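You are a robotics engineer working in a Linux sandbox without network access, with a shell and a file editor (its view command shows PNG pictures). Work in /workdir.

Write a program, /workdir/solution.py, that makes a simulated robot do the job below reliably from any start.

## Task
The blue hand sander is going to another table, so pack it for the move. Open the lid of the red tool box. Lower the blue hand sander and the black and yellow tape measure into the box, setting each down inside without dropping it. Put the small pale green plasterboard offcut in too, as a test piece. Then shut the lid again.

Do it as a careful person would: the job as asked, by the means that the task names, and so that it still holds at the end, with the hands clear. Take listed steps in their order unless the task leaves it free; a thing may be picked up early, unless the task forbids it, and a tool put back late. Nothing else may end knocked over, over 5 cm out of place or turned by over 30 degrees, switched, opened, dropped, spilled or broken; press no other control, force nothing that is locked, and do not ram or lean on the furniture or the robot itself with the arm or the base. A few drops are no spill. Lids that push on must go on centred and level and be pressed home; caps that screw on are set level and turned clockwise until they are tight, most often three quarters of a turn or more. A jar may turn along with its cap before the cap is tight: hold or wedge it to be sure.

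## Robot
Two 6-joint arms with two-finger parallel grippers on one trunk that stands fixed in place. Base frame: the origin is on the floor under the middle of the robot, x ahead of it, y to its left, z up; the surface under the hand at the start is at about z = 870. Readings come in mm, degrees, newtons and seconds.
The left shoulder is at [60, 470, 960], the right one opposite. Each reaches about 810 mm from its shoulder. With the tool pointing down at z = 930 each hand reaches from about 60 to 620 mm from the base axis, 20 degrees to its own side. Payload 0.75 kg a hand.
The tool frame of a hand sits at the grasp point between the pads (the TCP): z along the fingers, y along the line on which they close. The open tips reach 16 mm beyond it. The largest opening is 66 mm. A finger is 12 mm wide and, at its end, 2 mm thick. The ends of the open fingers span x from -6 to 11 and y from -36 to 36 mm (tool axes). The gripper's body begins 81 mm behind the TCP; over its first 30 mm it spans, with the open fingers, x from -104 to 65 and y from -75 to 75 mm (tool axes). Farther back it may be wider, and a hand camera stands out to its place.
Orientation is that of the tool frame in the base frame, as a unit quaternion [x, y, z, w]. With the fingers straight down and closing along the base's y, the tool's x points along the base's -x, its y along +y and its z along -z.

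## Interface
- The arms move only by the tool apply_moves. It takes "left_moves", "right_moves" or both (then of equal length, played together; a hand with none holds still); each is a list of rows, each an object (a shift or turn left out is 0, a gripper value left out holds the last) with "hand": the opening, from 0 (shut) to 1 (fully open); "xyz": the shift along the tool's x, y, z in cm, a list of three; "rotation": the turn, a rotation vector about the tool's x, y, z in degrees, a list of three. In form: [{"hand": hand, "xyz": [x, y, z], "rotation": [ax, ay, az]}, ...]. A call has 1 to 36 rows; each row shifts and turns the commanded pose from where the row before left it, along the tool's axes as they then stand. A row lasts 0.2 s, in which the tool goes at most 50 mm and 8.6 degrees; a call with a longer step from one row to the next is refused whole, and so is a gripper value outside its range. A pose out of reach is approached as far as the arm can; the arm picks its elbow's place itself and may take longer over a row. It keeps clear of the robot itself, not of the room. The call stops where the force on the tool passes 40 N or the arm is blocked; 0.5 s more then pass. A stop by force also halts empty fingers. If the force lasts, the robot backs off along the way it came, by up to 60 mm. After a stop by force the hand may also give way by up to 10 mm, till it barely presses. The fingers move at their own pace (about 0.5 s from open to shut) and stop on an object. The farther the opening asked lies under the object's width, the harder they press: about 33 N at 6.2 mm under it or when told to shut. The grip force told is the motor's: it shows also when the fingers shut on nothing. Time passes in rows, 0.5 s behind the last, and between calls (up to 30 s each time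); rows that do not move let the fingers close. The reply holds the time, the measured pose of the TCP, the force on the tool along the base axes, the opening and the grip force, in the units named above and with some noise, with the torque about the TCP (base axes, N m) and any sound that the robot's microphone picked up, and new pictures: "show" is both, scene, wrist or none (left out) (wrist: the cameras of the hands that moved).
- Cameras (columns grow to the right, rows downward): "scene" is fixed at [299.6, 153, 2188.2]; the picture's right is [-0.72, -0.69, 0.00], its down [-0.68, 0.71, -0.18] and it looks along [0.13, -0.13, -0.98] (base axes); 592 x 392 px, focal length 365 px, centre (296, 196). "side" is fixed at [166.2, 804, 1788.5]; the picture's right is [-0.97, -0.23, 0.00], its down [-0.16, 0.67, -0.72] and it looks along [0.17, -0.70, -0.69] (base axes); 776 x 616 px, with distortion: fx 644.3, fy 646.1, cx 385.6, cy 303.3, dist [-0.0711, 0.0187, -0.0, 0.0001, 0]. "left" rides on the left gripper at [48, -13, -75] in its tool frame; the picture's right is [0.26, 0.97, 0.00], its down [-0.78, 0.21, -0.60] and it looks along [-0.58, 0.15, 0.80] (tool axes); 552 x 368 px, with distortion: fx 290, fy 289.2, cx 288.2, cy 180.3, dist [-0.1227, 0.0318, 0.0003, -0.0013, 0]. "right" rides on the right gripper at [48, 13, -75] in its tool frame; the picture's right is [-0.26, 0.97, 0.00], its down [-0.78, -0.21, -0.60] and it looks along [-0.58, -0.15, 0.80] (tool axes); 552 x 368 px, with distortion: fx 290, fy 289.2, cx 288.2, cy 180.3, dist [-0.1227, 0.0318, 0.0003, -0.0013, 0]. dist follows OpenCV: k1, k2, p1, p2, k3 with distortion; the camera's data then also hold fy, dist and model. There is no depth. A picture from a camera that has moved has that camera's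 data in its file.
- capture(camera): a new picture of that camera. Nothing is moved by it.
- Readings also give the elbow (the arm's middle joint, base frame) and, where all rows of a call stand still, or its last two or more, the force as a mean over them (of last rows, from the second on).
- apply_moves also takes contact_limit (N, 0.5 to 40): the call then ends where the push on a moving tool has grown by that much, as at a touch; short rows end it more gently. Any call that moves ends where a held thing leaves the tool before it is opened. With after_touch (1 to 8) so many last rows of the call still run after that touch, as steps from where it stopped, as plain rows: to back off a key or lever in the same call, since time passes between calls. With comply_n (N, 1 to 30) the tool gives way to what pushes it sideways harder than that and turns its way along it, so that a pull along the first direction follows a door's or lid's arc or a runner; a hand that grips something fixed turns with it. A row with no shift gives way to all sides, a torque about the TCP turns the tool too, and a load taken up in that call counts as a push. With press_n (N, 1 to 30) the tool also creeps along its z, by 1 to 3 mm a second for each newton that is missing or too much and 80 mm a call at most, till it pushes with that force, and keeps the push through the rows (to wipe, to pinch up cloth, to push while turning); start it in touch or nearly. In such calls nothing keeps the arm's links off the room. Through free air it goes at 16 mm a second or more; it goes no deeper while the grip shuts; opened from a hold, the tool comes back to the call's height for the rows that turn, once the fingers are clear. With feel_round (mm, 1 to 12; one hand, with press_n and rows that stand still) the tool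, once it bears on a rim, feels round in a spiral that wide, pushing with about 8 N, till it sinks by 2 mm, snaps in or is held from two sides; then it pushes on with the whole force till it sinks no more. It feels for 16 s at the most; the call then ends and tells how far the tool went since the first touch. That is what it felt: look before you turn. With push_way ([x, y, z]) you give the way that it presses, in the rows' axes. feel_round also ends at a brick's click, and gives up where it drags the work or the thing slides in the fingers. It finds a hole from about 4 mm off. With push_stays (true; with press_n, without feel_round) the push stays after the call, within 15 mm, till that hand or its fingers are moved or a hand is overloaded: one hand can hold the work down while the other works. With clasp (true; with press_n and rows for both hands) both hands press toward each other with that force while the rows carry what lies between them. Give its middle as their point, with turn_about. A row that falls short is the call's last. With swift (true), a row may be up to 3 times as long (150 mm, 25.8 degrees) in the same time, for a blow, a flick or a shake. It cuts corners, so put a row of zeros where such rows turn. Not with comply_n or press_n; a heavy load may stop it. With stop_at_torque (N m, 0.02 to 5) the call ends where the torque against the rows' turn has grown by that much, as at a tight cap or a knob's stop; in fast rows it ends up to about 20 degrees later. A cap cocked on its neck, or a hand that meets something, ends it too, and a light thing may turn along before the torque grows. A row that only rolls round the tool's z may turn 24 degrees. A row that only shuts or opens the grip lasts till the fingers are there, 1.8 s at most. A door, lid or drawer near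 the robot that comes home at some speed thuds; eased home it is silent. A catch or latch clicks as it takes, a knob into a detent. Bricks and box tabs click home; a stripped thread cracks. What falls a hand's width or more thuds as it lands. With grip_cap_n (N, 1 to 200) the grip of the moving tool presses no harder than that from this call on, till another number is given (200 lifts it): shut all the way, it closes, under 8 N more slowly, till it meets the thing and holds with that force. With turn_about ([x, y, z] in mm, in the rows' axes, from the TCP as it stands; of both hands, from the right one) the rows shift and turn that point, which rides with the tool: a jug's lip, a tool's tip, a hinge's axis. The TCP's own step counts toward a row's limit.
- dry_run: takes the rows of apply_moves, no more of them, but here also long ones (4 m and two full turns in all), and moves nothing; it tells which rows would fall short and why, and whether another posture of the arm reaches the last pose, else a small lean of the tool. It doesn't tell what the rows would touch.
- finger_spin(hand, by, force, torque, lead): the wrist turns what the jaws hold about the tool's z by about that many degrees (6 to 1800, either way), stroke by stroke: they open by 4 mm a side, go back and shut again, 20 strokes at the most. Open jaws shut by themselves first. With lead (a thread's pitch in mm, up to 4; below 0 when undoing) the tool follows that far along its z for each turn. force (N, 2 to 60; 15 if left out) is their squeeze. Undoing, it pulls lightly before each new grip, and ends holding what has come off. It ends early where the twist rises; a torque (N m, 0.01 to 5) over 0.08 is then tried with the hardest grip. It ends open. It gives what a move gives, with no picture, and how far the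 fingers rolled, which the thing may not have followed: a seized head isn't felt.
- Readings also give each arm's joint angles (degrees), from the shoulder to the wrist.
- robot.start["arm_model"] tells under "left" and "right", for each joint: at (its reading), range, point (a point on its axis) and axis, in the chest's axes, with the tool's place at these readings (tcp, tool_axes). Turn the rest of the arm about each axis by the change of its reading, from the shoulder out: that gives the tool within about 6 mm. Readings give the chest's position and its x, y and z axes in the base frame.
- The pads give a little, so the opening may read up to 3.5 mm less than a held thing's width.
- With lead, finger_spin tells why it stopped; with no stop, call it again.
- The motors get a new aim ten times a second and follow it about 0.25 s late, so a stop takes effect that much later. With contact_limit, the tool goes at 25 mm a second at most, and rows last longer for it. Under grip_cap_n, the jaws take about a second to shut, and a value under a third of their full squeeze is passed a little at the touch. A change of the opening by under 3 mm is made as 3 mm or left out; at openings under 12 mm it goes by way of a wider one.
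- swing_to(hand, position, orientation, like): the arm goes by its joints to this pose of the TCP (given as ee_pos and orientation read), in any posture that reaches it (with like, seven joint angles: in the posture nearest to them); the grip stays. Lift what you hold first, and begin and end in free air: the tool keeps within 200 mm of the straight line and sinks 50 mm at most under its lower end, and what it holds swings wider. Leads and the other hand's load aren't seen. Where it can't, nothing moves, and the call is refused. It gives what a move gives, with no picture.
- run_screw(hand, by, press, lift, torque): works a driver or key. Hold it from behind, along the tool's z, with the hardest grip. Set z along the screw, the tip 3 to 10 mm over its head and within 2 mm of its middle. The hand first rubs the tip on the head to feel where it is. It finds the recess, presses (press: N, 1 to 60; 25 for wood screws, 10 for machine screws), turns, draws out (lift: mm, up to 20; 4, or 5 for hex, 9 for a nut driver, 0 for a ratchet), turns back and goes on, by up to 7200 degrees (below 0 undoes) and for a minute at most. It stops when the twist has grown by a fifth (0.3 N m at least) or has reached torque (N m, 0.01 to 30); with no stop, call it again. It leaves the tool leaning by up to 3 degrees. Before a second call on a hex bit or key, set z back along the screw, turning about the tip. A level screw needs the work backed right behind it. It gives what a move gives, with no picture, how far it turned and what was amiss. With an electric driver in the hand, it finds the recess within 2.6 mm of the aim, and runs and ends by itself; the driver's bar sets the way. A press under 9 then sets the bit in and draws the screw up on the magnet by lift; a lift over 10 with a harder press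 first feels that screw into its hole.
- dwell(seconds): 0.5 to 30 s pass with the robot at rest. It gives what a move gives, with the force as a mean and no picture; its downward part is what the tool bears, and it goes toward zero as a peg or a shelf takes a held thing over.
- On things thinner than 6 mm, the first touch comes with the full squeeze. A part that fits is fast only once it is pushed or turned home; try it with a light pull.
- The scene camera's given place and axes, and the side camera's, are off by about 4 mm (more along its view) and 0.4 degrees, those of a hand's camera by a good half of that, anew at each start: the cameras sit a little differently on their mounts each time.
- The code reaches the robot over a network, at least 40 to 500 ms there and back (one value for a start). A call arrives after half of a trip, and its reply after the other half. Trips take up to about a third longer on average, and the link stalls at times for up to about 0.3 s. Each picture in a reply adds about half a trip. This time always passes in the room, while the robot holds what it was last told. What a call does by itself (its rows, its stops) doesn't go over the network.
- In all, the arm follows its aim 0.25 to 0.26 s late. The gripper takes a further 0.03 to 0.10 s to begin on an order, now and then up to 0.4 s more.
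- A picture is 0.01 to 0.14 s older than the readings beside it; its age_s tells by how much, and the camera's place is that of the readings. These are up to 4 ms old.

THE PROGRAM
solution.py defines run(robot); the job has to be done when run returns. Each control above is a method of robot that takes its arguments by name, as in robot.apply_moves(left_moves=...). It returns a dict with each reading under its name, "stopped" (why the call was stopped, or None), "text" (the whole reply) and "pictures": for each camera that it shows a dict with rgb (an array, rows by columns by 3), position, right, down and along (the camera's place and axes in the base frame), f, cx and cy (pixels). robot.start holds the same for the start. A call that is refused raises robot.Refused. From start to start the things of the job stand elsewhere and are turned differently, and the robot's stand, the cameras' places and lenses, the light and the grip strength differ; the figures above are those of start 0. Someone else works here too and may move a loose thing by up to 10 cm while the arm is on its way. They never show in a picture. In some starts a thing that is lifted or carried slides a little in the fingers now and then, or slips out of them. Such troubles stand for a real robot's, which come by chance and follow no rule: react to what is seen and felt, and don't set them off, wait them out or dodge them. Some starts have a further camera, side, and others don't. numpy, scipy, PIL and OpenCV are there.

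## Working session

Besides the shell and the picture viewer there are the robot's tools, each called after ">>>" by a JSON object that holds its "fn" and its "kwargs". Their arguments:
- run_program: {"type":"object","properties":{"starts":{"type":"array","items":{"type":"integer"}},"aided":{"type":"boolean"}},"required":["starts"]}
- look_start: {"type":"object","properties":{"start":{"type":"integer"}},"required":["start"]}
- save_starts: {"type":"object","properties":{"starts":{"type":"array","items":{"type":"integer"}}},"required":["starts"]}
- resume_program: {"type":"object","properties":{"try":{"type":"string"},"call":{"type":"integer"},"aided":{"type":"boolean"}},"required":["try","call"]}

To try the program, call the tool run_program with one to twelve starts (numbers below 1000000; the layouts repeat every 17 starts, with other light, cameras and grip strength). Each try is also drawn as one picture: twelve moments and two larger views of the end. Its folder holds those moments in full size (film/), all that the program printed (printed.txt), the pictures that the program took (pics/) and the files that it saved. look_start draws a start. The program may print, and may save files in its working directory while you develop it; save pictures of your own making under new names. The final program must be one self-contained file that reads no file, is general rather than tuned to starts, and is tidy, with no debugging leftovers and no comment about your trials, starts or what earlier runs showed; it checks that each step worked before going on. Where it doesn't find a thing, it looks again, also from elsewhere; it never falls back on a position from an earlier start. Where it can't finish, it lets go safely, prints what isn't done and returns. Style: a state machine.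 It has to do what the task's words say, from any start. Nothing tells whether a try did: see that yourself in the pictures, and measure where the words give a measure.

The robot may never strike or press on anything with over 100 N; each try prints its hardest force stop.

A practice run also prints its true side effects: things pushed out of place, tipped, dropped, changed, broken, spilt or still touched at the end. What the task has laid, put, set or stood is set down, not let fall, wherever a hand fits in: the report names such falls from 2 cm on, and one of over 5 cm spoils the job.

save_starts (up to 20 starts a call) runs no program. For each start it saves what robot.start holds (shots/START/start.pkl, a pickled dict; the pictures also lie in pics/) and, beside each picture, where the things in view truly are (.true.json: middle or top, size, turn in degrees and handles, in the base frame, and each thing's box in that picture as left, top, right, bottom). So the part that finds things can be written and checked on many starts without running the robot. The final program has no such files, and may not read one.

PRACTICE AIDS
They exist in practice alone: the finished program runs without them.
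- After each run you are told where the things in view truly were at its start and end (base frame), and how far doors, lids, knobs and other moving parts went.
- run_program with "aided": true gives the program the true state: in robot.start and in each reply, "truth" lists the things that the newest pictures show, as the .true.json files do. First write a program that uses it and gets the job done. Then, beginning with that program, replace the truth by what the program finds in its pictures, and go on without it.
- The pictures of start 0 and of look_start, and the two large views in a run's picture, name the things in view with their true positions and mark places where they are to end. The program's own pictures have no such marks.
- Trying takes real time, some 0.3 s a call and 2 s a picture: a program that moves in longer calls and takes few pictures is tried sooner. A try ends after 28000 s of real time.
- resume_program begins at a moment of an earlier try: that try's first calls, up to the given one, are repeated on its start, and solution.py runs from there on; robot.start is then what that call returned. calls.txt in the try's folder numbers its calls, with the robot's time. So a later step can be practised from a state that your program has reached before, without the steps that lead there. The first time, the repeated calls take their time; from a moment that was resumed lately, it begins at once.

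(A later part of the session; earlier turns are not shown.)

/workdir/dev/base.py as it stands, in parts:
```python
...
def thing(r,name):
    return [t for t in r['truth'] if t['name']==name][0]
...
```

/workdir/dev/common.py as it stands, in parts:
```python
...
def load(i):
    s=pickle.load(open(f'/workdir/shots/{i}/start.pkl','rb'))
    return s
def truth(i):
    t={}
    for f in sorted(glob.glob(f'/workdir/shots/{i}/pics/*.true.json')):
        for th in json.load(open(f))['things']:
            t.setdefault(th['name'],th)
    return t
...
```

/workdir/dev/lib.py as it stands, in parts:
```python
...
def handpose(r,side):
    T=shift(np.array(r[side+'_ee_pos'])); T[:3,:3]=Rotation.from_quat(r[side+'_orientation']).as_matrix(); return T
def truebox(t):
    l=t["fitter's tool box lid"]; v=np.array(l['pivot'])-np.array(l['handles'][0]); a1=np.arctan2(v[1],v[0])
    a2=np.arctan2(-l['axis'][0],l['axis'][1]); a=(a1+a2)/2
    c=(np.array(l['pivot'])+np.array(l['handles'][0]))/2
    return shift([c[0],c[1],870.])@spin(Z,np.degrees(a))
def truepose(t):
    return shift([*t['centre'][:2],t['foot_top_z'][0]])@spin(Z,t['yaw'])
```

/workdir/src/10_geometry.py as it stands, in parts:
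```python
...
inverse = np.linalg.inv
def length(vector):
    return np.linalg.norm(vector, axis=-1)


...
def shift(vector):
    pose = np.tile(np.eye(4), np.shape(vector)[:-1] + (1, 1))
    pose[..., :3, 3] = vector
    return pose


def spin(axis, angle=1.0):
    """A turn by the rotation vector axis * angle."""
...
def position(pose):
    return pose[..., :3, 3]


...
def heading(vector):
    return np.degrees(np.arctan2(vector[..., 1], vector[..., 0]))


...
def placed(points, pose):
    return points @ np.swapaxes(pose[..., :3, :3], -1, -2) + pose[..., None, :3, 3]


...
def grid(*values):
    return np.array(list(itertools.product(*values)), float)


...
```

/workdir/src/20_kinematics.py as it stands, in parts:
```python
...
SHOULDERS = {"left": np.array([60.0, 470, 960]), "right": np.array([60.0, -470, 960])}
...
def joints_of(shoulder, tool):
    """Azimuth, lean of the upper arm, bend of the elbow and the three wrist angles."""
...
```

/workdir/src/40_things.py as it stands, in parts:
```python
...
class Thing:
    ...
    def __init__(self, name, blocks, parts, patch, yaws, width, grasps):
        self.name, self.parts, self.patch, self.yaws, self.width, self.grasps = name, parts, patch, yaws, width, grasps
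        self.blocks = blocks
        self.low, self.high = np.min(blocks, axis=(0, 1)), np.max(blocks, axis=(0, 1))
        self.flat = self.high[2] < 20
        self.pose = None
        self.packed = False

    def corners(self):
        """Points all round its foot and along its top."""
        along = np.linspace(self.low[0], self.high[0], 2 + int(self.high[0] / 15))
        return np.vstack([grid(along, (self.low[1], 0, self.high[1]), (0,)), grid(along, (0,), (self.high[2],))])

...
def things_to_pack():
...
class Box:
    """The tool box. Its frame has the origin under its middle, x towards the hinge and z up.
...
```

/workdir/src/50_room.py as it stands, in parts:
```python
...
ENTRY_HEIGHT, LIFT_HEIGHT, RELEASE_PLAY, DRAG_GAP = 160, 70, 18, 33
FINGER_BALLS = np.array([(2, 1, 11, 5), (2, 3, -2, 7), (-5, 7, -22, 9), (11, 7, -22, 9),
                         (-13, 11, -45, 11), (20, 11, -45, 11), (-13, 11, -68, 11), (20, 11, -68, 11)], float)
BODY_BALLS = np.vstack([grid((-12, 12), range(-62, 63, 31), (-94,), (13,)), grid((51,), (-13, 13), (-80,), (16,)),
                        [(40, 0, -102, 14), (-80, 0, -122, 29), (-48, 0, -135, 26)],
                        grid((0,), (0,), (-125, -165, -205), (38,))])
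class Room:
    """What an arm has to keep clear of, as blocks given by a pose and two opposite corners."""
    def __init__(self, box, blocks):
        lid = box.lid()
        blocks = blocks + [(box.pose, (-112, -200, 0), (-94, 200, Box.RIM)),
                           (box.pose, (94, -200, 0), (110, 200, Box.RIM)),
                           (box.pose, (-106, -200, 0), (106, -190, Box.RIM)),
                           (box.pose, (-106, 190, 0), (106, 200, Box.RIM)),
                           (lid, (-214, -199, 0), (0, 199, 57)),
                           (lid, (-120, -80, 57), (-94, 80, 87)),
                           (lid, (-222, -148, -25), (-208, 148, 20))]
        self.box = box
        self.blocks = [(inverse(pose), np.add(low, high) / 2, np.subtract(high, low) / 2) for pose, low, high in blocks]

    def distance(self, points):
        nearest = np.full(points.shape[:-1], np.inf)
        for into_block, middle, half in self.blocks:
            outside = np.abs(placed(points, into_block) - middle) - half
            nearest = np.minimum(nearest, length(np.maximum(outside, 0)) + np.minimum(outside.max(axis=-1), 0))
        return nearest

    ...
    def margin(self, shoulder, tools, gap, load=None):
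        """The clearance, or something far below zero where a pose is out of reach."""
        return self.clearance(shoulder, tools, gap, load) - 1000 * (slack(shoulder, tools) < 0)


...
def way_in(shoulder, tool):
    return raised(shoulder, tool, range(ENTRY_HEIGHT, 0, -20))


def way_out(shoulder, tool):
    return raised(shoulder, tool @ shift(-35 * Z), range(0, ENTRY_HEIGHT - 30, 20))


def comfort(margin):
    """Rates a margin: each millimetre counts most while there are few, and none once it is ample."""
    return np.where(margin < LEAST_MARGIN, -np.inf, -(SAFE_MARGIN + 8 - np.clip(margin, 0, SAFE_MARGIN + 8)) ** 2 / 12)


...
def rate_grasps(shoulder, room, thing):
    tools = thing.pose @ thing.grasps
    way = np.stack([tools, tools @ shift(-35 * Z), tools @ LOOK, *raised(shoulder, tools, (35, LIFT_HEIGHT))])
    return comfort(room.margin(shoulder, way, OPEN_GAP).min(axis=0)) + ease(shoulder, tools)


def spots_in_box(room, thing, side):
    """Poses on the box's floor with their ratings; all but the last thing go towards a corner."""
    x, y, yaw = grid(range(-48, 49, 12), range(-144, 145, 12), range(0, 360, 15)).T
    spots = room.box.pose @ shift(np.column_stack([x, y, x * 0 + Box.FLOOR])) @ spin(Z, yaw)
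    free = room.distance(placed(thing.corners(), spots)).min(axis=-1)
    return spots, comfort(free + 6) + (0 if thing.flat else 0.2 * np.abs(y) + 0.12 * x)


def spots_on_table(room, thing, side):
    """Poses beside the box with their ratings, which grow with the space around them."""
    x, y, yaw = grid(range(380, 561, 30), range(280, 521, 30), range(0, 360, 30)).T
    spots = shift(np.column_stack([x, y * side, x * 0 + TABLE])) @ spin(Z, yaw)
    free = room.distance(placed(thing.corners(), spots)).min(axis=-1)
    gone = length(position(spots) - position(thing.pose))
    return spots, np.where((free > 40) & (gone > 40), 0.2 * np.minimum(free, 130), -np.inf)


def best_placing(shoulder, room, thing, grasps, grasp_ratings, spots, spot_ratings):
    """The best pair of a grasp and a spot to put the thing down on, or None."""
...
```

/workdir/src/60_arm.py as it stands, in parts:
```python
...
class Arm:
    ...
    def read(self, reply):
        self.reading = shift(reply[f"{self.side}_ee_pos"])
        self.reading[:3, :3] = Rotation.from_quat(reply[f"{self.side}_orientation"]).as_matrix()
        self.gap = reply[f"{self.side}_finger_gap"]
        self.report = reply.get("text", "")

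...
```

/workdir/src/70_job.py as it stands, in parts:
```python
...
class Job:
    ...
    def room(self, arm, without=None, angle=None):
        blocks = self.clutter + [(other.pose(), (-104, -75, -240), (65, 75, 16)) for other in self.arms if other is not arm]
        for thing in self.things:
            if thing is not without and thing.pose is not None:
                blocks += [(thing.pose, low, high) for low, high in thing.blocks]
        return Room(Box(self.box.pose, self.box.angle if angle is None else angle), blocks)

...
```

View /workdir/view/a.png

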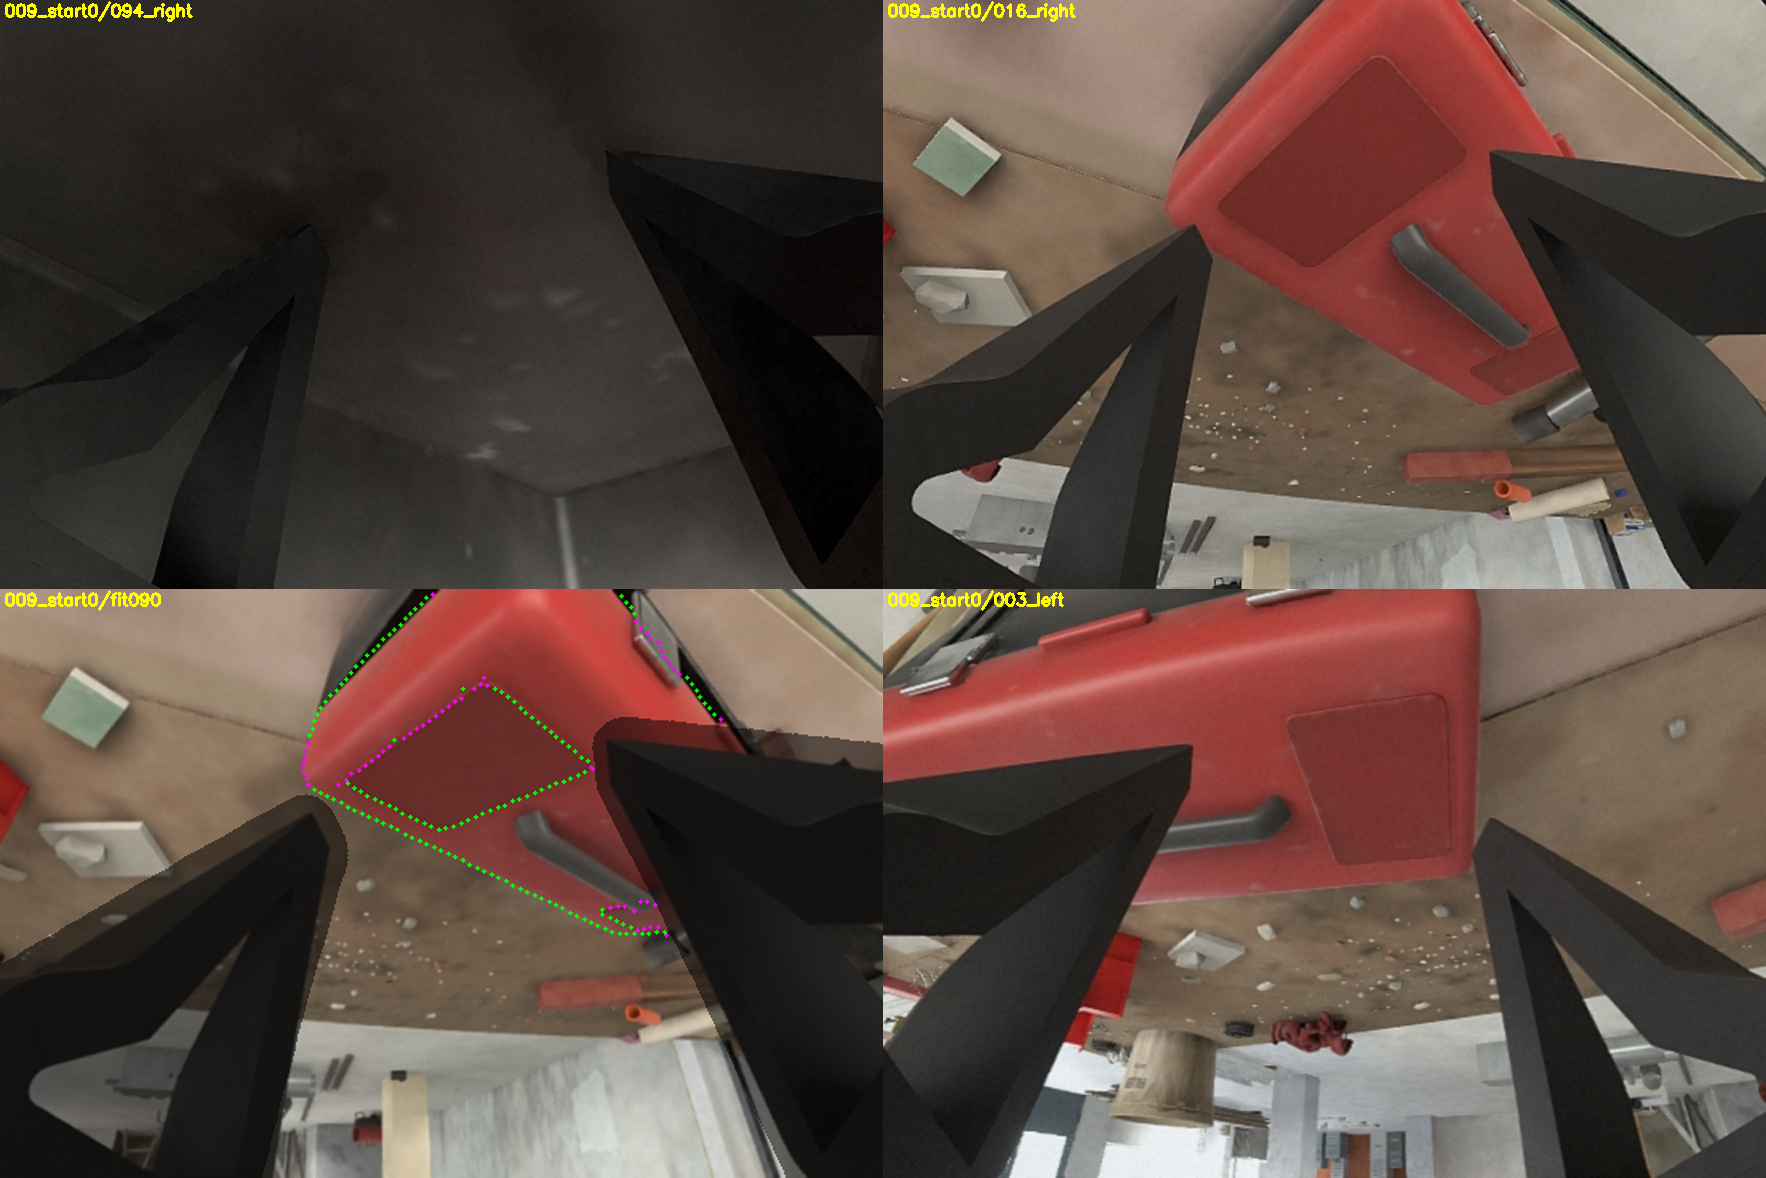

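```bash
cd /workdir && cat > dev/f1.py <<'EOF'
from lib import *
import pickle
def trace(path):
    start,log=pickle.load(open(path,'rb'))
    cmd={s:handpose(start,s) for s in SHOULDERS}; prev={s:joints_of(SHOULDERS[s],cmd[s]) for s in SHOULDERS}
    out=[];n=0
    for m,k,r in log:
        if m=='state': continue
        n+=1
        if m!='apply_moves': continue
        for s in SHOULDERS:
            if s+'_moves' not in k: continue
            qs=[joints_of(SHOULDERS[s],cmd[s])]
            for row in k[s+'_moves']:
                cmd[s]=cmd[s]@shift(np.array(row.get('xyz',[0,0,0]))*10.)@spin(np.array(row.get('rotation',[0,0,0]),float))
                qs.append(joints_of(SHOULDERS[s],cmd[s]))
            q=joints_of(SHOULDERS[s],handpose(r,s))
            out.append((n,s,np.array(qs),q,prev[s],r)); prev[s]=q
            if r['stopped']: cmd[s]=handpose(r,s)
    return out
if __name__=='__main__':
  np.set_printoptions(precision=1,formatter={'float':lambda v:f'{v:6.1f}'})
  for n,s,qs,q,p,r in trace(sys.argv[1]):
    if s==sys.argv[2]: print(f'{n:3d}',q,'cmd-q',qs[-1]-q,'last',qs[-1]-qs[max(0,len(qs)-4)], 'q3',r[s+'_joint angles'][2])
EOF
cd dev && python3 f1.py ../runs/009_start0/log.pkl right; python3 f1.py ../runs/009_start0/log.pkl left | head -50
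```

```text
  5 [  43.5   13.6   48.9   -0.6  104.1    0.2] cmd-q [  -0.4    0.3   -0.6    0.6   -0.3   -0.2] last [   7.6    3.9   -5.5   -0.0   -0.9   -0.0] q3 0.0
  7 [   1.0   -4.9   77.2    1.5  110.6    1.6] cmd-q [  -0.6   -1.0   -0.0    0.2    0.6   -0.3] last [  -7.6   -3.4    5.0    0.4    1.3    0.2] q3 0.0
 11 [  42.7   16.5   44.5    1.0  108.0    0.8] cmd-q [  -0.3   -0.1    0.1    0.6   -0.8   -0.1] last [   7.9    4.2   -6.1   -0.0   -0.8   -0.1] q3 0.0
 13 [  38.7   16.4   76.8   24.4   43.2  -50.9] cmd-q [  -0.3   -1.7    0.6    1.3   -0.8   -0.7] last [  -1.0   -0.4    8.2    6.0  -16.2  -13.1] q3 0.0
 14 [  39.4   19.0   75.6   24.6   40.6  -51.0] cmd-q [   0.2    0.2   -0.5    1.0   -0.7   -0.4] last [   1.1    4.5   -2.3   -0.1   -2.5    0.2] q3 0.0
 15 [  39.5   19.3   75.1   25.9   39.9  -51.4] cmd-q [   0.2    0.1   -0.4    0.7   -0.6   -0.3] last [   0.2    0.2   -0.5    1.0   -0.6   -0.3] q3 0.0
 16 [  40.9   25.1   71.9   26.0   37.0  -51.5] cmd-q [   0.1    0.6   -1.3    0.4   -0.3    0.2] last [   1.0    4.8   -3.1   -0.2   -1.9    0.3] q3 0.0
 17 [  41.2   25.4   71.6   26.0   37.0  -51.5] cmd-q [  -0.1    0.3   -1.0    0.3   -0.3    0.2] last [   0.0    0.0    0.0    0.0    0.0    0.0] q3 0.0
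 18 [  32.9   36.4   47.9   38.2   62.7  -44.4] cmd-q [  -0.6   -0.2   -0.7    1.3   -0.1    0.1] last [  -1.2    2.0   -3.8    1.5    3.5    1.6] q3 0.0
 24 [  32.8   36.6   47.5   38.2   63.0  -44.2] cmd-q [  -0.5   -0.4   -0.3    1.3   -0.4   -0.2] last [   0.0    0.0    0.0    0.0    0.0    0.0] q3 0.0
 25 [  28.0   30.7   50.0   39.9   68.9  -45.1] cmd-q [  -0.5   -2.1    0.2    0.8    0.2   -0.2] last [  -3.7   -5.5    1.9    0.9    5.0   -0.7] q3 0.0
 26 [   1.1   -4.6   76.5    2.0  110.8    1.4] cmd-q [  -0.7   -1.3    0.6   -0.3    0.5   -0.1] last [  -3.2   -3.9    3.0   -4.4    4.8    5.3] q3 0.0
 55 [  39.9   36.9   38.3    6.1   99.4  -30.2] cmd-q [  -0.2    0.1   -0.4    0.8   -0.7   -0.4] last [   6.9    7.6   -6.9    0.9   -2.2   -5.6] q3 0.0
 57 [  46.3   43.5   32.3   -2.1   91.3   18.9] cmd-q [  -0.1    0.6   -1.4    0.3    0.3    0.3] last [   2.4    2.6   -2.6   -3.3   -2.7   18.7] q3 0.0
 59 [  43.7   45.3   31.1    3.0   90.9   -7.4] cmd-q [  -0.5    0.0   -0.2    0.9    0.1   -0.5] last [  -1.8    0.8    0.0    3.4   -0.4  -16.3] q3 0.0
 60 [  43.3   45.1   55.8    3.7   67.5   -9.0] cmd-q [  -0.1   -0.6   -0.2    0.4   -0.0    0.1] last [  -0.0    0.9    4.2    0.1   -5.1   -0.2] q3 0.0
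 62 [  43.3   45.1   56.8    3.8   65.6   -9.0] cmd-q [  -0.1    0.0    0.5    0.4   -0.6    0.0] last [   0.0    0.7    1.8    0.1   -2.4   -0.1] q3 0.0
 63 [  43.3   45.1   57.4    3.8   65.0   -9.1] cmd-q [  -0.1    0.1    0.3    0.4   -0.5    0.0] last [  -0.0    0.1    0.3    0.0   -0.5   -0.0] q3 0.0
 64 [  43.3   45.2   57.7    3.8   64.6   -9.1] cmd-q [  -0.1    0.2    0.3    0.4   -0.5    0.0] last [   0.0    0.2    0.3    0.0   -0.5   -0.0] q3 0.0
 65 [  43.3   45.4   57.9    3.8   64.1   -9.2] cmd-q [  -0.0    0.2    0.4    0.4   -0.6    0.1] last [  -0.0    0.2    0.3    0.0   -0.5   -0.0] q3 0.0
 66 [  43.3   45.7   58.1    3.7   63.9   -9.1] cmd-q [  -0.1    0.0    0.6    0.5   -0.8    0.0] last [   0.0    0.2    0.3    0.0   -0.5   -0.0] q3 0.0
 67 [  43.3   45.7   58.6    3.9   63.1   -9.3] cmd-q [  -0.0    0.1    0.3    0.4   -0.5    0.1] last [   0.0    0.2    0.3    0.0   -0.5   -0.0] q3 0.0
 68 [  43.3   45.9   58.9    3.9   62.7   -9.3] cmd-q [  -0.0    0.1    0.4    0.4   -0.6    0.1] last [   0.0    0.2    0.3    0.0   -0.5   -0.0] q3 0.0
 69 [  43.2   46.0   59.4    3.9   62.1   -9.4] cmd-q [   0.0    0.2    0.1    0.3   -0.4    0.2] last [   0.0    0.2    0.3    0.0   -0.5   -0.0] q3 0.0
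 70 [  43.2   46.2   59.7    3.9   61.6   -9.4] cmd-q [  -0.0    0.2    0.1    0.3   -0.4    0.2] last [   0.0    0.2    0.3    0.0   -0.5   -0.0] q3 0.0
 71 [  43.3   46.5   59.7    3.8   61.4   -9.2] cmd-q [  -0.0    0.1    0.3    0.5   -0.7   -0.0] last [   0.0    0.2    0.3    0.0   -0.5   -0.0] q3 0.0
 72 [  43.2   46.5   59.9    3.9   61.1   -9.3] cmd-q [   0.0    0.3    0.5    0.4   -0.8    0.1] last [   0.0    0.2    0.3    0.0   -0.5   -0.0] q3 0.0
 73 [  43.2   46.5   60.0    3.9   60.7   -9.2] cmd-q [  -0.0    0.5    0.6    0.4   -0.8   -0.1] last [   0.0    0.2    0.3    0.0   -0.4   -0.0] q3 0.0
 76 [  43.4   46.1   31.9    3.6   90.7   -8.0] cmd-q [  -0.1   -0.8   -1.0    0.2    0.3    0.1] last [  -0.0    2.1  -15.1   -0.1   12.9    0.5] q3 0.0
 77 [   0.4   -4.7   76.7    1.9  110.7    0.9] cmd-q [  -0.0   -1.2    0.4   -0.1    0.6    0.4] last [  -6.4   -7.7    6.9   -0.3    3.0    1.4] q3 0.0
 89 [  39.9   13.7   45.4    1.1  103.8    0.6] cmd-q [  -0.1    1.2   -1.7    0.5   -0.1    0.1] last [   7.9    4.2   -6.7   -0.0   -1.5   -0.1] q3 0.0
 91 [  28.3   27.8   51.5   39.1   69.8  -45.3] cmd-q [  -0.3    0.3    0.3    1.0   -0.7   -0.5] last [  -5.0    5.7    3.5   16.5  -14.8  -19.9] q3 0.0
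 92 [  30.3   31.3   50.9   38.9   66.8  -45.5] cmd-q [  -0.1   -0.3    0.2    0.7   -0.7    0.1] last [   2.2    3.0   -0.8   -0.5   -3.0    0.4] q3 0.0
 93 [  30.4   31.3   51.1   39.3   65.4  -45.5] cmd-q [  -0.3   -0.5    0.2    1.0    0.1    0.2] last [  -0.1   -0.2    0.2    0.6   -0.7    0.1] q3 0.0
 94 [  30.3   31.4   50.8   39.7   65.9  -45.4] cmd-q [  -0.4   -0.8    0.4    1.0    0.2    0.2] last [  -0.2   -0.2    0.0    0.3    0.6    0.1] q3 0.0
 95 [  30.3   31.3   51.0   39.7   66.3  -44.9] cmd-q [  -0.5   -1.0    0.4    1.0    0.1   -0.3] last [  -0.1   -0.3    0.2   -0.0    0.2    0.0] q3 0.0
 96 [  30.1   31.3   51.0   39.9   66.3  -45.2] cmd-q [  -0.4   -1.3    0.5    0.7   -0.1   -0.5] last [  -0.1   -0.2    0.0   -0.0   -0.1   -0.4] q3 0.0
 97 [  32.2   34.5   50.1   40.0   63.0  -45.3] cmd-q [   0.2   -0.0   -0.6   -0.0   -0.4    0.3] last [   2.0    3.4   -1.6   -0.5   -2.7    0.5] q3 0.0
 98 [  32.9   35.6   48.5   38.6   62.9  -44.5] cmd-q [   0.0   -0.1   -0.1    0.5   -0.6    0.1] last [   0.6    1.0   -1.1   -0.9   -0.3    0.6] q3 0.0
 99 [  33.2   35.5   48.0   38.7   62.5  -44.4] cmd-q [  -0.3   -0.0    0.4    0.4   -0.2   -0.0] last [   0.0    0.0    0.0    0.0    0.0    0.0] q3 0.0
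  2 [ -43.5   23.4   39.9    0.7   97.4   -0.3] cmd-q [   0.3   -0.2    0.2   -0.7   -0.6    0.3] last [  -7.6    5.5   -7.0   -0.0   -2.1    0.0] q3 0.0
  4 [   2.3   -6.8   80.5   -1.6  106.3    0.6] cmd-q [   0.6   -1.1    0.3   -0.2    0.4    0.4] last [   7.7   -5.2    6.8   -0.4    1.6    0.2] q3 0.0
  8 [   2.6   -7.3   81.1   -1.7  106.5    0.8] cmd-q [   0.3   -0.7   -0.2   -0.1    0.3    0.3] last [   0.0    0.0    0.0    0.0    0.0    0.0] q3 0.0
  9 [ -44.3   -4.0  129.0   96.9   74.1 -116.0] cmd-q [  -0.2    0.4    0.4    0.3   -0.4   -0.3] last [  -3.9    0.4    4.0    8.4   -2.7   -9.9] q3 0.0
 10 [ -53.7    8.8  133.4  136.5   59.1 -157.2] cmd-q [   0.1    0.5   -0.6    0.1   -0.1   -0.6] last [   4.0    6.9   -7.6    3.8   -2.2   -1.4] q3 0.0
 19 [ -50.6   12.6  129.8  139.8   58.0 -158.8] cmd-q [   0.1    0.4   -0.8   -0.0   -0.3   -0.5] last [   3.1    3.6   -3.8    3.2   -1.4   -1.5] q3 0.0
 20 [ -50.4   13.1  128.8  140.1   57.4 -159.1] cmd-q [  -0.1    0.2   -0.5   -0.3   -0.1   -0.7] last [   0.0    0.3   -0.7   -0.0   -0.3   -0.4] q3 0.0
 21 [ -44.6   20.6  117.6  145.0   52.2 -160.2] cmd-q [  -0.0    0.2   -0.4    0.0    0.0   -0.8] last [   2.3    3.2   -4.9    1.9   -2.2   -0.4] q3 0.0
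 22 [ -44.7   19.5  116.3  142.8   49.1 -157.1] cmd-q [   0.0   -1.9   -0.2    0.2   -0.5   -0.7] last [   0.0   -2.5   -0.9   -1.5   -2.8    2.4] q3 0.0
 23 [ -44.6   17.1  116.3  143.2   48.1 -157.6] cmd-q [   0.0   -1.6    0.1    0.0    0.2   -0.4] last [   0.1   -2.0    0.4    0.2   -0.2   -0.2] q3 0.0
 28 [ -40.0   16.8   94.4  131.5   29.7 -139.8] cmd-q [   0.5   -0.2   -0.4    0.6   -0.3   -1.0] last [   1.4    2.2   -7.1   -3.5   -4.5    4.8] q3 0.0
 29 [ -39.7   17.1   94.2  132.6   29.8 -140.5] cmd-q [   0.5    0.0    0.2   -0.0   -0.2   -0.4] last [   0.4    0.6    0.5    0.5    0.1   -0.2] q3 0.0
 30 [ -39.5   17.5   94.6  131.9   29.7 -139.9] cmd-q [   0.5   -0.0    0.4    0.2   -0.1   -0.6] last [   0.1    0.3    0.6   -0.5    0.1    0.5] q3 0.0
 31 [ -39.3   17.8   94.7  131.7   29.7 -138.8] cmd-q [   0.2   -0.3    0.3    0.4   -0.0   -1.7] last [   0.0    0.0    0.0    0.0    0.0    0.0] q3 0.0
 32 [ -33.1   43.7   50.4   98.1   15.2 -102.6] cmd-q [  -0.0   -0.5   -0.0    1.9   -0.2   -2.0] last [   0.8    6.0   -9.1   -9.0   -1.7    9.5] q3 0.0
 33 [ -33.1   43.9   50.1   99.3   14.8 -103.5] cmd-q [   0.0   -0.7    0.2    0.7    0.2   -1.1] last [   0.0    0.0    0.0    0.0    0.0    0.0] q3 0.0
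 34 [ -36.3   29.1   76.1  121.4   21.8 -127.3] cmd-q [   0.2   -2.7    1.1    1.3   -0.0   -1.6] last [  -1.2   -5.8    8.8    4.6    2.6   -5.2] q3 0.0
 35 [ -36.3   29.0   76.2  120.9   21.7 -127.0] cmd-q [   0.2   -2.6    0.9    1.8   -0.0   -1.9] last [   0.0    0.0    0.0    0.0    0.0    0.0] q3 0.0
 36 [  -2.6   -2.9   79.9   12.8   97.1  -14.4] cmd-q [   1.0   -1.2    0.5   -0.4   -0.0    0.8] last [   2.7   -2.4    0.2   -8.5    5.7    8.9] q3 0.0
 37 [   2.3   -7.0   80.2   -1.7  106.5    0.2] cmd-q [   0.6   -1.0    0.6   -0.1    0.2    0.8] last [   2.7   -2.3    0.3   -8.5    5.8    8.8] q3 0.0
 39 [ -36.1   44.2   30.3  -11.6   84.9   67.2] cmd-q [   0.1   -0.4    0.6   -0.9   -1.0    0.7] last [  -5.8    7.8   -7.5   -1.6   -3.4   10.0] q3 0.0
 41 [ -43.9   46.9   30.4   -4.9   78.2   17.0] cmd-q [   0.0   -0.6    0.6   -0.5   -0.7   -0.1] last [  -3.0    0.9    0.0    2.7   -2.4  -19.1] q3 0.0
 43 [ -41.1   48.5   30.3  -12.6   76.4   43.7] cmd-q [   0.3   -0.5    0.6   -1.0   -0.7    0.6] last [   1.8    1.0    0.0   -4.9   -1.1   16.4] q3 0.0
 44 [ -40.9   48.7   29.9  -13.5   76.5   44.4] cmd-q [   0.3   -1.1    1.6   -0.9   -1.4    0.5] last [   0.3   -0.4    0.5   -0.9   -0.6    0.5] q3 0.0
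 45 [ -40.9   59.1   30.5  -13.1   77.0   46.7] cmd-q [   0.2   -0.5    1.2   -0.8   -0.5    0.2] last [  -0.0    2.9    0.0    0.1   -0.3    0.5] q3 0.0
 47 [ -40.9   61.6   29.3  -13.1   78.1   46.7] cmd-q [   0.1   -0.6    0.7   -0.7   -0.5    0.3] last [  -0.0    2.3   -1.7    0.1    1.2    0.1] q3 0.0
 48 [ -40.9   61.7   29.4  -13.1   77.8   46.7] cmd-q [   0.1   -0.7    1.1   -0.7   -0.6    0.4] last [   0.0    0.0    0.5   -0.0   -0.5    0.1] q3 0.0
 49 [ -40.8   61.7   29.8  -13.1   77.3   46.9] cmd-q [   0.1   -0.8    1.3   -0.7   -0.7    0.4] last [   0.0    0.0    0.5   -0.0   -0.5    0.1] q3 0.0
 50 [ -40.8   61.7   30.0  -13.1   76.9   46.8] cmd-q [   0.1   -0.7    1.5   -0.7   -0.8    0.5] last [  -0.0    0.0    0.5   -0.0   -0.5    0.1] q3 0.0
 53 [ -40.8   50.5   30.9  -13.5   75.9   44.5] cmd-q [   0.2   -2.9    0.5   -1.0   -0.7    0.4] last [   0.1   -5.4   -0.1   -0.4   -1.6   -1.0] q3 0.0
 54 [   2.6   -6.9   79.9   -1.9  106.7    1.3] cmd-q [   0.3   -1.0    0.9    0.2    0.0   -0.3] last [   6.2   -8.0    7.1    1.7    4.4   -6.2] q3 0.0
 78 [   2.7   -7.4   80.3   -1.7  107.0    0.9] cmd-q [   0.2   -0.5    0.5   -0.1   -0.3    0.2] last [   0.0    0.0    0.0    0.0    0.0    0.0] q3 0.0
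 79 [ -34.1   24.0   78.9  116.9   28.9 -122.5] cmd-q [   0.2    0.1   -0.2    0.3   -0.7   -0.5] last [  -2.6    2.2   -0.1    8.1   -5.5   -8.5] q3 0.0
 80 [ -36.6   26.5   78.6  124.3   23.2 -129.9] cmd-q [   0.2   -0.1   -0.1    1.4   -0.4   -1.9] last [  -2.5    2.3   -0.2    8.5   -5.5   -8.8] q3 0.0
 81 [ -35.2   35.4   65.3  118.1   19.4 -123.1] cmd-q [   0.7    0.2   -1.0    0.2   -0.9   -0.3] last [   1.9    9.2  -14.2   -7.4   -4.3    8.4] q3 0.0
 82 [ -34.4   35.7   64.0  116.8   18.1 -121.6] cmd-q [   0.5    0.2   -0.6    1.6   -0.4   -2.0] last [   0.6    0.2   -0.9    0.2   -0.8   -0.2] q3 0.0
 83 [ -32.9   46.8   45.7   97.3   14.2 -101.2] cmd-q [   0.5    0.2   -0.9   -1.2   -0.5    1.0] last [   0.9    7.0  -11.9  -16.0   -2.2   16.7] q3 0.0
 84 [ -32.7   47.1   45.1   95.3   14.1  -99.4] cmd-q [   0.2   -0.2   -0.2    0.9   -0.4   -0.9] last [   0.0    0.0    0.0    0.0    0.0    0.0] q3 0.0
 85 [ -39.4   18.2   96.0  134.6   30.9 -142.0] cmd-q [   0.3   -1.3    0.9    0.1   -0.2   -1.1] last [  -1.3   -2.8    6.9    3.2    3.7   -4.2] q3 0.0
 86 [ -39.4   18.1   96.5  134.6   31.0 -142.5] cmd-q [   0.3   -1.2    0.4    0.2   -0.3   -0.5] last [   0.0    0.0    0.0    0.0    0.0    0.0] q3 0.0
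 87 [ -43.2   17.0  115.2  142.9   46.9 -155.7] cmd-q [   0.1   -0.4    0.8    0.8    0.8   -1.7] last [  -0.5    1.1    2.2    1.1    2.8   -2.1] q3 0.0
 88 [ -43.6   17.1  116.2  142.9   48.5 -157.0] cmd-q [  -0.3   -0.6    0.8    0.4    0.5   -1.3] last [  -0.8   -0.1    1.0   -0.3    1.3   -0.8] q3 0.0
```

```bash
cd /workdir && python3 - <<'EOF'
import re
p='src/50_room.py'; s=open(p).read()
old=s[s.index("        blocks = blocks + [(box.pose, (-112"):s.index("        self.box = box\n")]
new='''        walls = [(box.pose @ spin(Z, yaw + turn) @ shift(inside * X) @ spin(Y, lean), (0, -half, 0), (9, half, Box.RIM))
                 for yaw, inside, lean, half in ((0, 92, 3.7, 200), (90, 189, 2.3, 108)) for turn in (0, 180)]
        blocks = blocks + walls + [(lid, (-214, -199, 0), (0, 199, 57)), (lid, (-120, -80, 57), (-94, 80, 87)),
                                   (lid, (-222, -148, -25), (-208, 148, 20))]
'''
s=s.replace(old,new)
old=s[s.index("def spots_in_box"):s.index("def spots_on_table")]
new='''def spots_in_box(room, thing):
    """Poses on the box's floor with their ratings, which fall with the distance from its berth."""
    x, y, yaw = grid(range(-50, 51, 10), range(-150, 151, 10), range(0, 360, 15)).T
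    spots = room.box.pose @ shift(np.column_stack([x, y, x * 0 + Box.FLOOR])) @ spin(Z, yaw)
    free = room.distance(placed(thing.corners(), spots)).min(axis=-1)
    return spots, comfort(free + 6) - (0 if thing.berth is None else 0.3 * np.hypot(x - thing.berth[0], y - thing.berth[1]))


'''
s=s.replace(old,new)
open(p,'w').write(s)
p='src/40_things.py'; s=open(p).read()
s=s.replace("        self.pose = None\n","        self.pose = self.berth = None\n")
open(p,'w').write(s)
EOF
cat > dev/p2.py <<'EOF'
from lib import *
import time,multiprocessing as mp
def blocks(things,skip): return [(t.pose,lo,hi) for t in things if t is not skip for lo,hi in t.blocks]
def desc(sh,T): 
    return f"t{np.degrees(np.arccos(-T[2,2])):3.0f} q{joints_of(sh,T)[5]:5.0f}"
def one(a):
    i,berths,free=a
    tr=truth(i); box=Box(truebox(tr),105); things=things_to_pack(); out=[];txt=''
    for t,b in zip(things,berths): t.pose=truepose(tr[t.name]); t.berth=b
    for k,t in enumerate(things):
        sh=SHOULDERS['left' if k==0 else 'right']; room=Room(box,blocks(things,t))
        gr=rate_grasps(sh,room,t); sp=spots_in_box(room,t)
        r=best_placing(sh,room,t,t.grasps,gr,*sp); staged=False
        if r is None:
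            staged=True; r=best_placing(sh,room,t,t.grasps,0*np.arange(len(gr)),*sp)
        if r is None: out.append(-10); txt+=' | NONE'; continue
        g,spot=r; T=spot@g
        m=min(room.margin(sh,T,t.width+RELEASE_PLAY),room.margin(sh,way_in(sh,T),t.width,placed(t.corners(),inverse(g))).min(),room.margin(sh,way_out(sh,T),t.width+RELEASE_PLAY).min())
        L=inverse(box.pose)@spot
        txt+=f" | {'S' if staged else ' '} {position(L)[0]:4.0f}{position(L)[1]:5.0f}{heading(L[:3,0]):5.0f} {desc(sh,T)} m{m:3.0f} l{room.distance(placed(t.corners(),spot)).min():3.0f}"
        out.append(m); t.pose=spot
    return out,txt
if __name__=='__main__':
    cfgs=eval(sys.argv[1])
    with mp.Pool(2) as P:
        for c in cfgs:
            t0=time.time(); R=P.map(one,[(i,c,0) for i in range(17)])
            M=np.array([r[0] for r in R]); print(c,'min',M.min(0),'mean',M.mean(0),'staged',sum(r[1].count('S') for r in R),f'{time.time()-t0:.0f}s',flush=True)
            if len(cfgs)==1:
                for i,r in enumerate(R): print(f'{i:2d}',r[1])
EOF
cd dev && OMP_NUM_THREADS=1 timeout 550 python3 p2.py "[[(-35,90),(45,-10),None]]"
```

```text
[(-35, 90), (45, -10), None] min [23.04 18.3   6.78] mean [23.23 23.94 14.89] staged 10 38s
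 0  |    -30   80  -90 t 12 q   68 m 23 l 22 |     30  -50 -135 t 12 q   19 m 24 l 25 |      0 -140  -90 t 18 q  -26 m 15 l 14
 1  |    -30   80   90 t  0 q   39 m 23 l 22 |     30  -60   45 t 24 q   -4 m 26 l 25 | S  -30 -120 -135 t  6 q   -4 m 12 l 14
 2  |    -30   80   90 t  6 q   39 m 23 l 22 |     30  -60   45 t 18 q   -1 m 24 l 25 |    -30 -130   45 t 12 q   -2 m 14 l 17
 3  |    -30   80   90 t  0 q   31 m 23 l 22 |     30  -60 -135 t 12 q   -7 m 23 l 25 | S  -30 -130   45 t 12 q   -7 m 14 l 17
 4  |    -30   80  -90 t 12 q   34 m 23 l 22 |     30  -50 -135 t 12 q   -9 m 24 l 25 | S  -30 -120   45 t 12 q   -9 m 18 l 20
 5  |    -30   80   90 t 26 q   33 m 24 l 22 |     30  -60 -135 t 12 q  -21 m 23 l 25 | S  -30 -130 -135 t 12 q  -19 m 14 l 17
 6  |    -30   80  -90 t 12 q   43 m 23 l 22 |     30  -50   45 t 12 q   -7 m 24 l 25 | S  -30 -120 -135 t 12 q   -8 m 18 l 20
 7  |    -30   80  -90 t  6 q   31 m 23 l 22 |     40  -30   60 t 36 q  -45 m 18 l 20 |      0 -130  -90 t 18 q  -42 m 15 l 24
 8  |    -30   80  -90 t  0 q   28 m 23 l 22 |     30  -50   45 t 12 q   -7 m 24 l 25 | S  -30 -120   45 t 12 q   -7 m 18 l 20
 9  |    -30   80  -90 t 12 q   50 m 23 l 22 |     30  -50   45 t 12 q   14 m 24 l 25 |      0 -140  -90 t 24 q  -26 m 10 l 14
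10  |    -30   80  -90 t 12 q   58 m 23 l 22 |     30  -50   45 t 12 q   11 m 24 l 25 | S  -30 -120   45 t 12 q    9 m 18 l 20
11  |    -30   80  -90 t  6 q   37 m 23 l 22 |     30  -50   45 t 12 q   -1 m 24 l 25 |      0 -140   90 t 18 q  -41 m 15 l 14
12  |    -30   80   90 t  0 q   36 m 23 l 22 |     30  -60 -135 t 18 q   -2 m 24 l 25 |    -40 -130   45 t 18 q   -2 m 11 l 10
13  |    -30   80  -90 tnan q   25 m 23 l 22 |     30  -50 -135 t 12 q   -3 m 24 l 25 | S  -30 -120   45 t 12 q   -4 m 18 l 20
14  |    -30   80  -90 t  0 q   46 m 23 l 22 |     30  -50 -135 t 12 q   14 m 24 l 25 | S  -30 -120   45 t 12 q   11 m 18 l 20
15  |    -30   80   90 t  0 q   48 m 23 l 22 |     30  -60 -135 t 12 q   18 m 23 l 25 |    -20 -120 -135 t  0 q   17 m  7 l  7
16  |    -30   80  -90 t 12 q   40 m 23 l 22 |     30  -50   45 t 12 q  -10 m 24 l 25 | S  -30 -120 -135 t 12 q  -10 m 18 l 20/workdir/dev/p2.py:5: RuntimeWarning: invalid value encountered in arccos
  return f"t{np.degrees(np.arccos(-T[2,2])):3.0f} q{joints_of(sh,T)[5]:5.0f}"
```

```bash
cd /workdir && sed -i 's/else 0.3 \* np.hypot/else 0.8 * np.hypot/' src/50_room.py && cd dev && OMP_NUM_THREADS=1 timeout 570 python3 p2.py "[[(-35,90),(45,-10),None],[(-40,90),(50,10),None],[(-40,90),(40,-30),None],[(40,90),(50,-140),None],[(40,90),(-50,-140),None],[(-40,90),(50,-140),None],[(-40,90),(-50,-140),None],[(0,90),(40,-40),None]]" 2>&1 | grep -v Warn
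```

```text
  return f"t{np.degrees(np.arccos(-T[2,2])):3.0f} q{joints_of(sh,T)[5]:5.0f}"
[(-35, 90), (45, -10), None] min [23.04 10.39  7.67] mean [23.23 14.77 15.18] staged 4 36s
[(-40, 90), (50, 10), None] min [23.04 10.39  7.67] mean [23.23 14.77 15.18] staged 4 32s
  return f"t{np.degrees(np.arccos(-T[2,2])):3.0f} q{joints_of(sh,T)[5]:5.0f}"
[(-40, 90), (40, -30), None] min [23.04 12.6   7.19] mean [23.23 18.48 14.81] staged 6 34s
[(40, 90), (50, -140), None] min [19.62 18.4   6.67] mean [22.65 22.18 11.99] staged 8 35s
[(40, 90), (-50, -140), None] min [19.62 14.95  5.89] mean [22.65 21.75  8.98] staged 9 45s
[(-40, 90), (50, -140), None] min [23.04 18.4   5.15] mean [23.23 22.18 11.31] staged 8 35s
[(-40, 90), (-50, -140), None] min [23.04 14.95  6.67] mean [23.23 21.75  9.1 ] staged 9 37s
[(0, 90), (40, -40), None] min [21.33 16.11  5.85] mean [23.34 22.93 14.39] staged 11 39s
```

```bash
cd /workdir/dev && cat > p3.py <<'EOF'
from lib import *
def blocks(things,skip): return [(t.pose,lo,hi) for t in things if t is not skip for lo,hi in t.blocks]
def why(room,sh,tools,gap):
    fingers = np.vstack([(FINGER_BALLS + (0, gap / 2, 0, 0)) * (1, sign, 1, 1) for sign in (1, -1)])
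    balls = np.vstack([BODY_BALLS, fingers]); P=placed(balls[:,:3],tools); res=[]
    for k,(ib,m,h) in enumerate(room.blocks):
        o=np.abs(placed(P,ib)-m)-h; d=length(np.maximum(o,0))+np.minimum(o.max(-1),0)-balls[:,3]
        j=np.unravel_index(d.argmin(),d.shape); res.append((round(d.min()),k,j[0],tuple(int(v) for v in balls[j[1],:3])))
    return ' '.join(f'{a}:b{b}w{c}{d}' for a,b,c,d in sorted(res)[:3])
berths=eval(sys.argv[1])
for i in range(17):
    tr=truth(i); box=Box(truebox(tr),105); things=things_to_pack()
    for t,b in zip(things,berths): t.pose=truepose(tr[t.name]); t.berth=b
    for k,t in enumerate(things):
        sh=SHOULDERS['left' if k==0 else 'right']; room=Room(box,blocks(things,t))
        gr=rate_grasps(sh,room,t); sp=spots_in_box(room,t)
        r=best_placing(sh,room,t,t.grasps,gr*(k<2) if k<2 else np.zeros(len(gr)),*sp)
        g,spot=r; T=spot@g; L=inverse(box.pose)@spot; t.pose=spot
        if k: print(i,t.name[:4],position(L)[:2].round(),round(heading(L[:3,0])),'tilt',round(np.degrees(np.arccos(min(1,-T[2,2])))),why(room,sh,np.concatenate([T[None],way_in(sh,T),way_out(sh,T)]),t.width+RELEASE_PLAY))
EOF
python3 p3.py "[(-35,90),(45,-10),None]"
```

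```text
0 tape [ 40. -20.] -135 tilt 18 18:b0w0(2, 26, 11) 21:b3w0(-12, -62, -94) 22:b1w0(-13, 36, -45)
0 plas [   0. -120.] -90 tilt 12 23:b1w0(-80, 0, -122) 24:b4w0(-12, -62, -94) 24:b5w0(-12, 62, -94)
1 tape [ 40. -30.] 60 tilt 42 18:b0w0(2, 26, 11) 18:b1w0(-13, 36, -45) 22:b3w0(-12, -62, -94)
1 plas [ -10. -110.] -135 tilt 0 18:b7w0(12, -62, -94) 24:b5w0(12, 62, -94) 28:b4w0(-80, 0, -122)
2 tape [ 40. -20.] 60 tilt 18 10:b3w0(-12, -62, -94) 11:b1w0(-13, 36, -45) 13:b7w0(-12, -62, -94)
2 plas [ -10. -100.] -120 tilt 6 22:b5w0(12, 62, -94) 31:b4w0(-12, -62, -94) 33:b3w0(-80, 0, -122)
3 tape [ 40. -20.] 60 tilt 24 12:b1w0(20, -36, -45) 13:b3w0(12, 62, -94) 18:b0w0(2, -26, 11)
3 plas [ -10. -100.] -120 tilt 6 22:b5w0(12, 62, -94) 31:b4w0(-12, -62, -94) 33:b3w0(-80, 0, -122)
4 tape [ 40. -20.] -135 tilt 12 16:b3w0(-12, -62, -94) 16:b7w0(-80, 0, -122) 17:b0w0(2, 26, 11)
4 plas [  -0. -120.] -90 tilt 12 23:b1w0(-80, 0, -122) 24:b4w0(-12, -62, -94) 24:b5w0(-12, 62, -94)
5 tape [ 40. -20.] -120 tilt 18 10:b3w0(12, 62, -94) 11:b1w0(-13, -36, -45) 13:b7w0(12, 62, -94)
5 plas [ -10. -100.] 60 tilt 6 22:b5w0(12, 62, -94) 31:b4w0(-12, -62, -94) 33:b3w0(-80, 0, -122)
6 tape [ 40. -20.] 45 tilt 12 16:b3w0(-12, -62, -94) 16:b7w0(-80, 0, -122) 17:b0w0(2, 26, 11)
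6 plas [   0. -120.] -90 tilt 12 23:b1w0(-80, 0, -122) 24:b4w0(-12, -62, -94) 24:b5w0(-12, 62, -94)
7 tape [ 40. -20.] 60 tilt 36 16:b0w0(2, 26, 11) 18:b3w0(-12, -62, -94) 25:b7w0(-12, -62, -94)
7 plas [   0. -120.] -90 tilt 12 23:b1w0(-80, 0, -122) 24:b4w0(-12, -62, -94) 24:b5w0(-12, 62, -94)
8 tape [ 40. -20.] 45 tilt 18 18:b0w0(2, 26, 11) 21:b3w0(-12, -62, -94) 22:b1w0(-13, 36, -45)
8 plas [   0. -120.] -90 tilt 12 23:b1w0(-80, 0, -122) 24:b4w0(-12, -62, -94) 24:b5w0(-12, 62, -94)
9 tape [ 40. -20.] 45 tilt 12 16:b3w0(-12, -62, -94) 16:b7w0(-80, 0, -122) 17:b0w0(2, 26, 11)
9 plas [   0. -120.] -90 tilt 12 23:b1w0(-80, 0, -122) 24:b4w0(-12, -62, -94) 24:b5w0(-12, 62, -94)
10 tape [ 40. -20.] 45 tilt 12 16:b3w0(-12, -62, -94) 16:b7w0(-80, 0, -122) 17:b0w0(2, 26, 11)
10 plas [   0. -120.] -90 tilt 12 23:b1w0(-80, 0, -122) 24:b4w0(-12, -62, -94) 24:b5w0(-12, 62, -94)
11 tape [ 40. -20.] 45 tilt 12 16:b3w0(-12, -62, -94) 16:b7w0(-80, 0, -122) 17:b0w0(2, 26, 11)
11 plas [   0. -120.] -90 tilt 12 23:b1w0(-80, 0, -122) 24:b4w0(-12, -62, -94) 24:b5w0(-12, 62, -94)
12 tape [ 40. -30.] -120 tilt 36 15:b1w0(-13, 36, -45) 18:b0w0(2, 26, 11) 18:b3w0(-12, -62, -94)
12 plas [ -20. -110.] -135 tilt 6 22:b5w0(12, 62, -94) 26:b4w0(-80, 0, -122) 26:b7w0(12, -62, -94)
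13 tape [ 40. -20.] -135 tilt 12 16:b3w0(-12, -62, -94) 16:b7w0(-80, 0, -122) 17:b0w0(2, 26, 11)
13 plas [  -0. -120.] -90 tilt 12 23:b1w0(-80, 0, -122) 24:b4w0(-12, -62, -94) 24:b5w0(-12, 62, -94)
14 tape [ 40. -20.] -135 tilt 12 16:b3w0(-12, -62, -94) 16:b7w0(-80, 0, -122) 17:b0w0(2, 26, 11)
14 plas [  -0. -120.] 90 tilt 12 23:b1w0(-80, 0, -122) 24:b4w0(-12, -62, -94) 24:b5w0(-12, 62, -94)
15 tape [ 40. -20.] -120 tilt 18 10:b3w0(-12, -62, -94) 11:b1w0(-13, 36, -45) 13:b7w0(-12, -62, -94)
15 plas [ -10. -110.] 60 tilt 6 22:b5w0(12, 62, -94) 25:b7w0(51, -13, -80) 31:b4w0(-12, -62, -94)
16 tape [ 40. -20.] 45 tilt 12 16:b3w0(-12, -62, -94) 16:b7w0(-80, 0, -122) 17:b0w0(2, 26, 11)
16 plas [  -0. -120.] -90 tilt 12 23:b1w0(-80, 0, -122) 24:b4w0(-12, -62, -94) 24:b5w0(-12, 62, -94)
```

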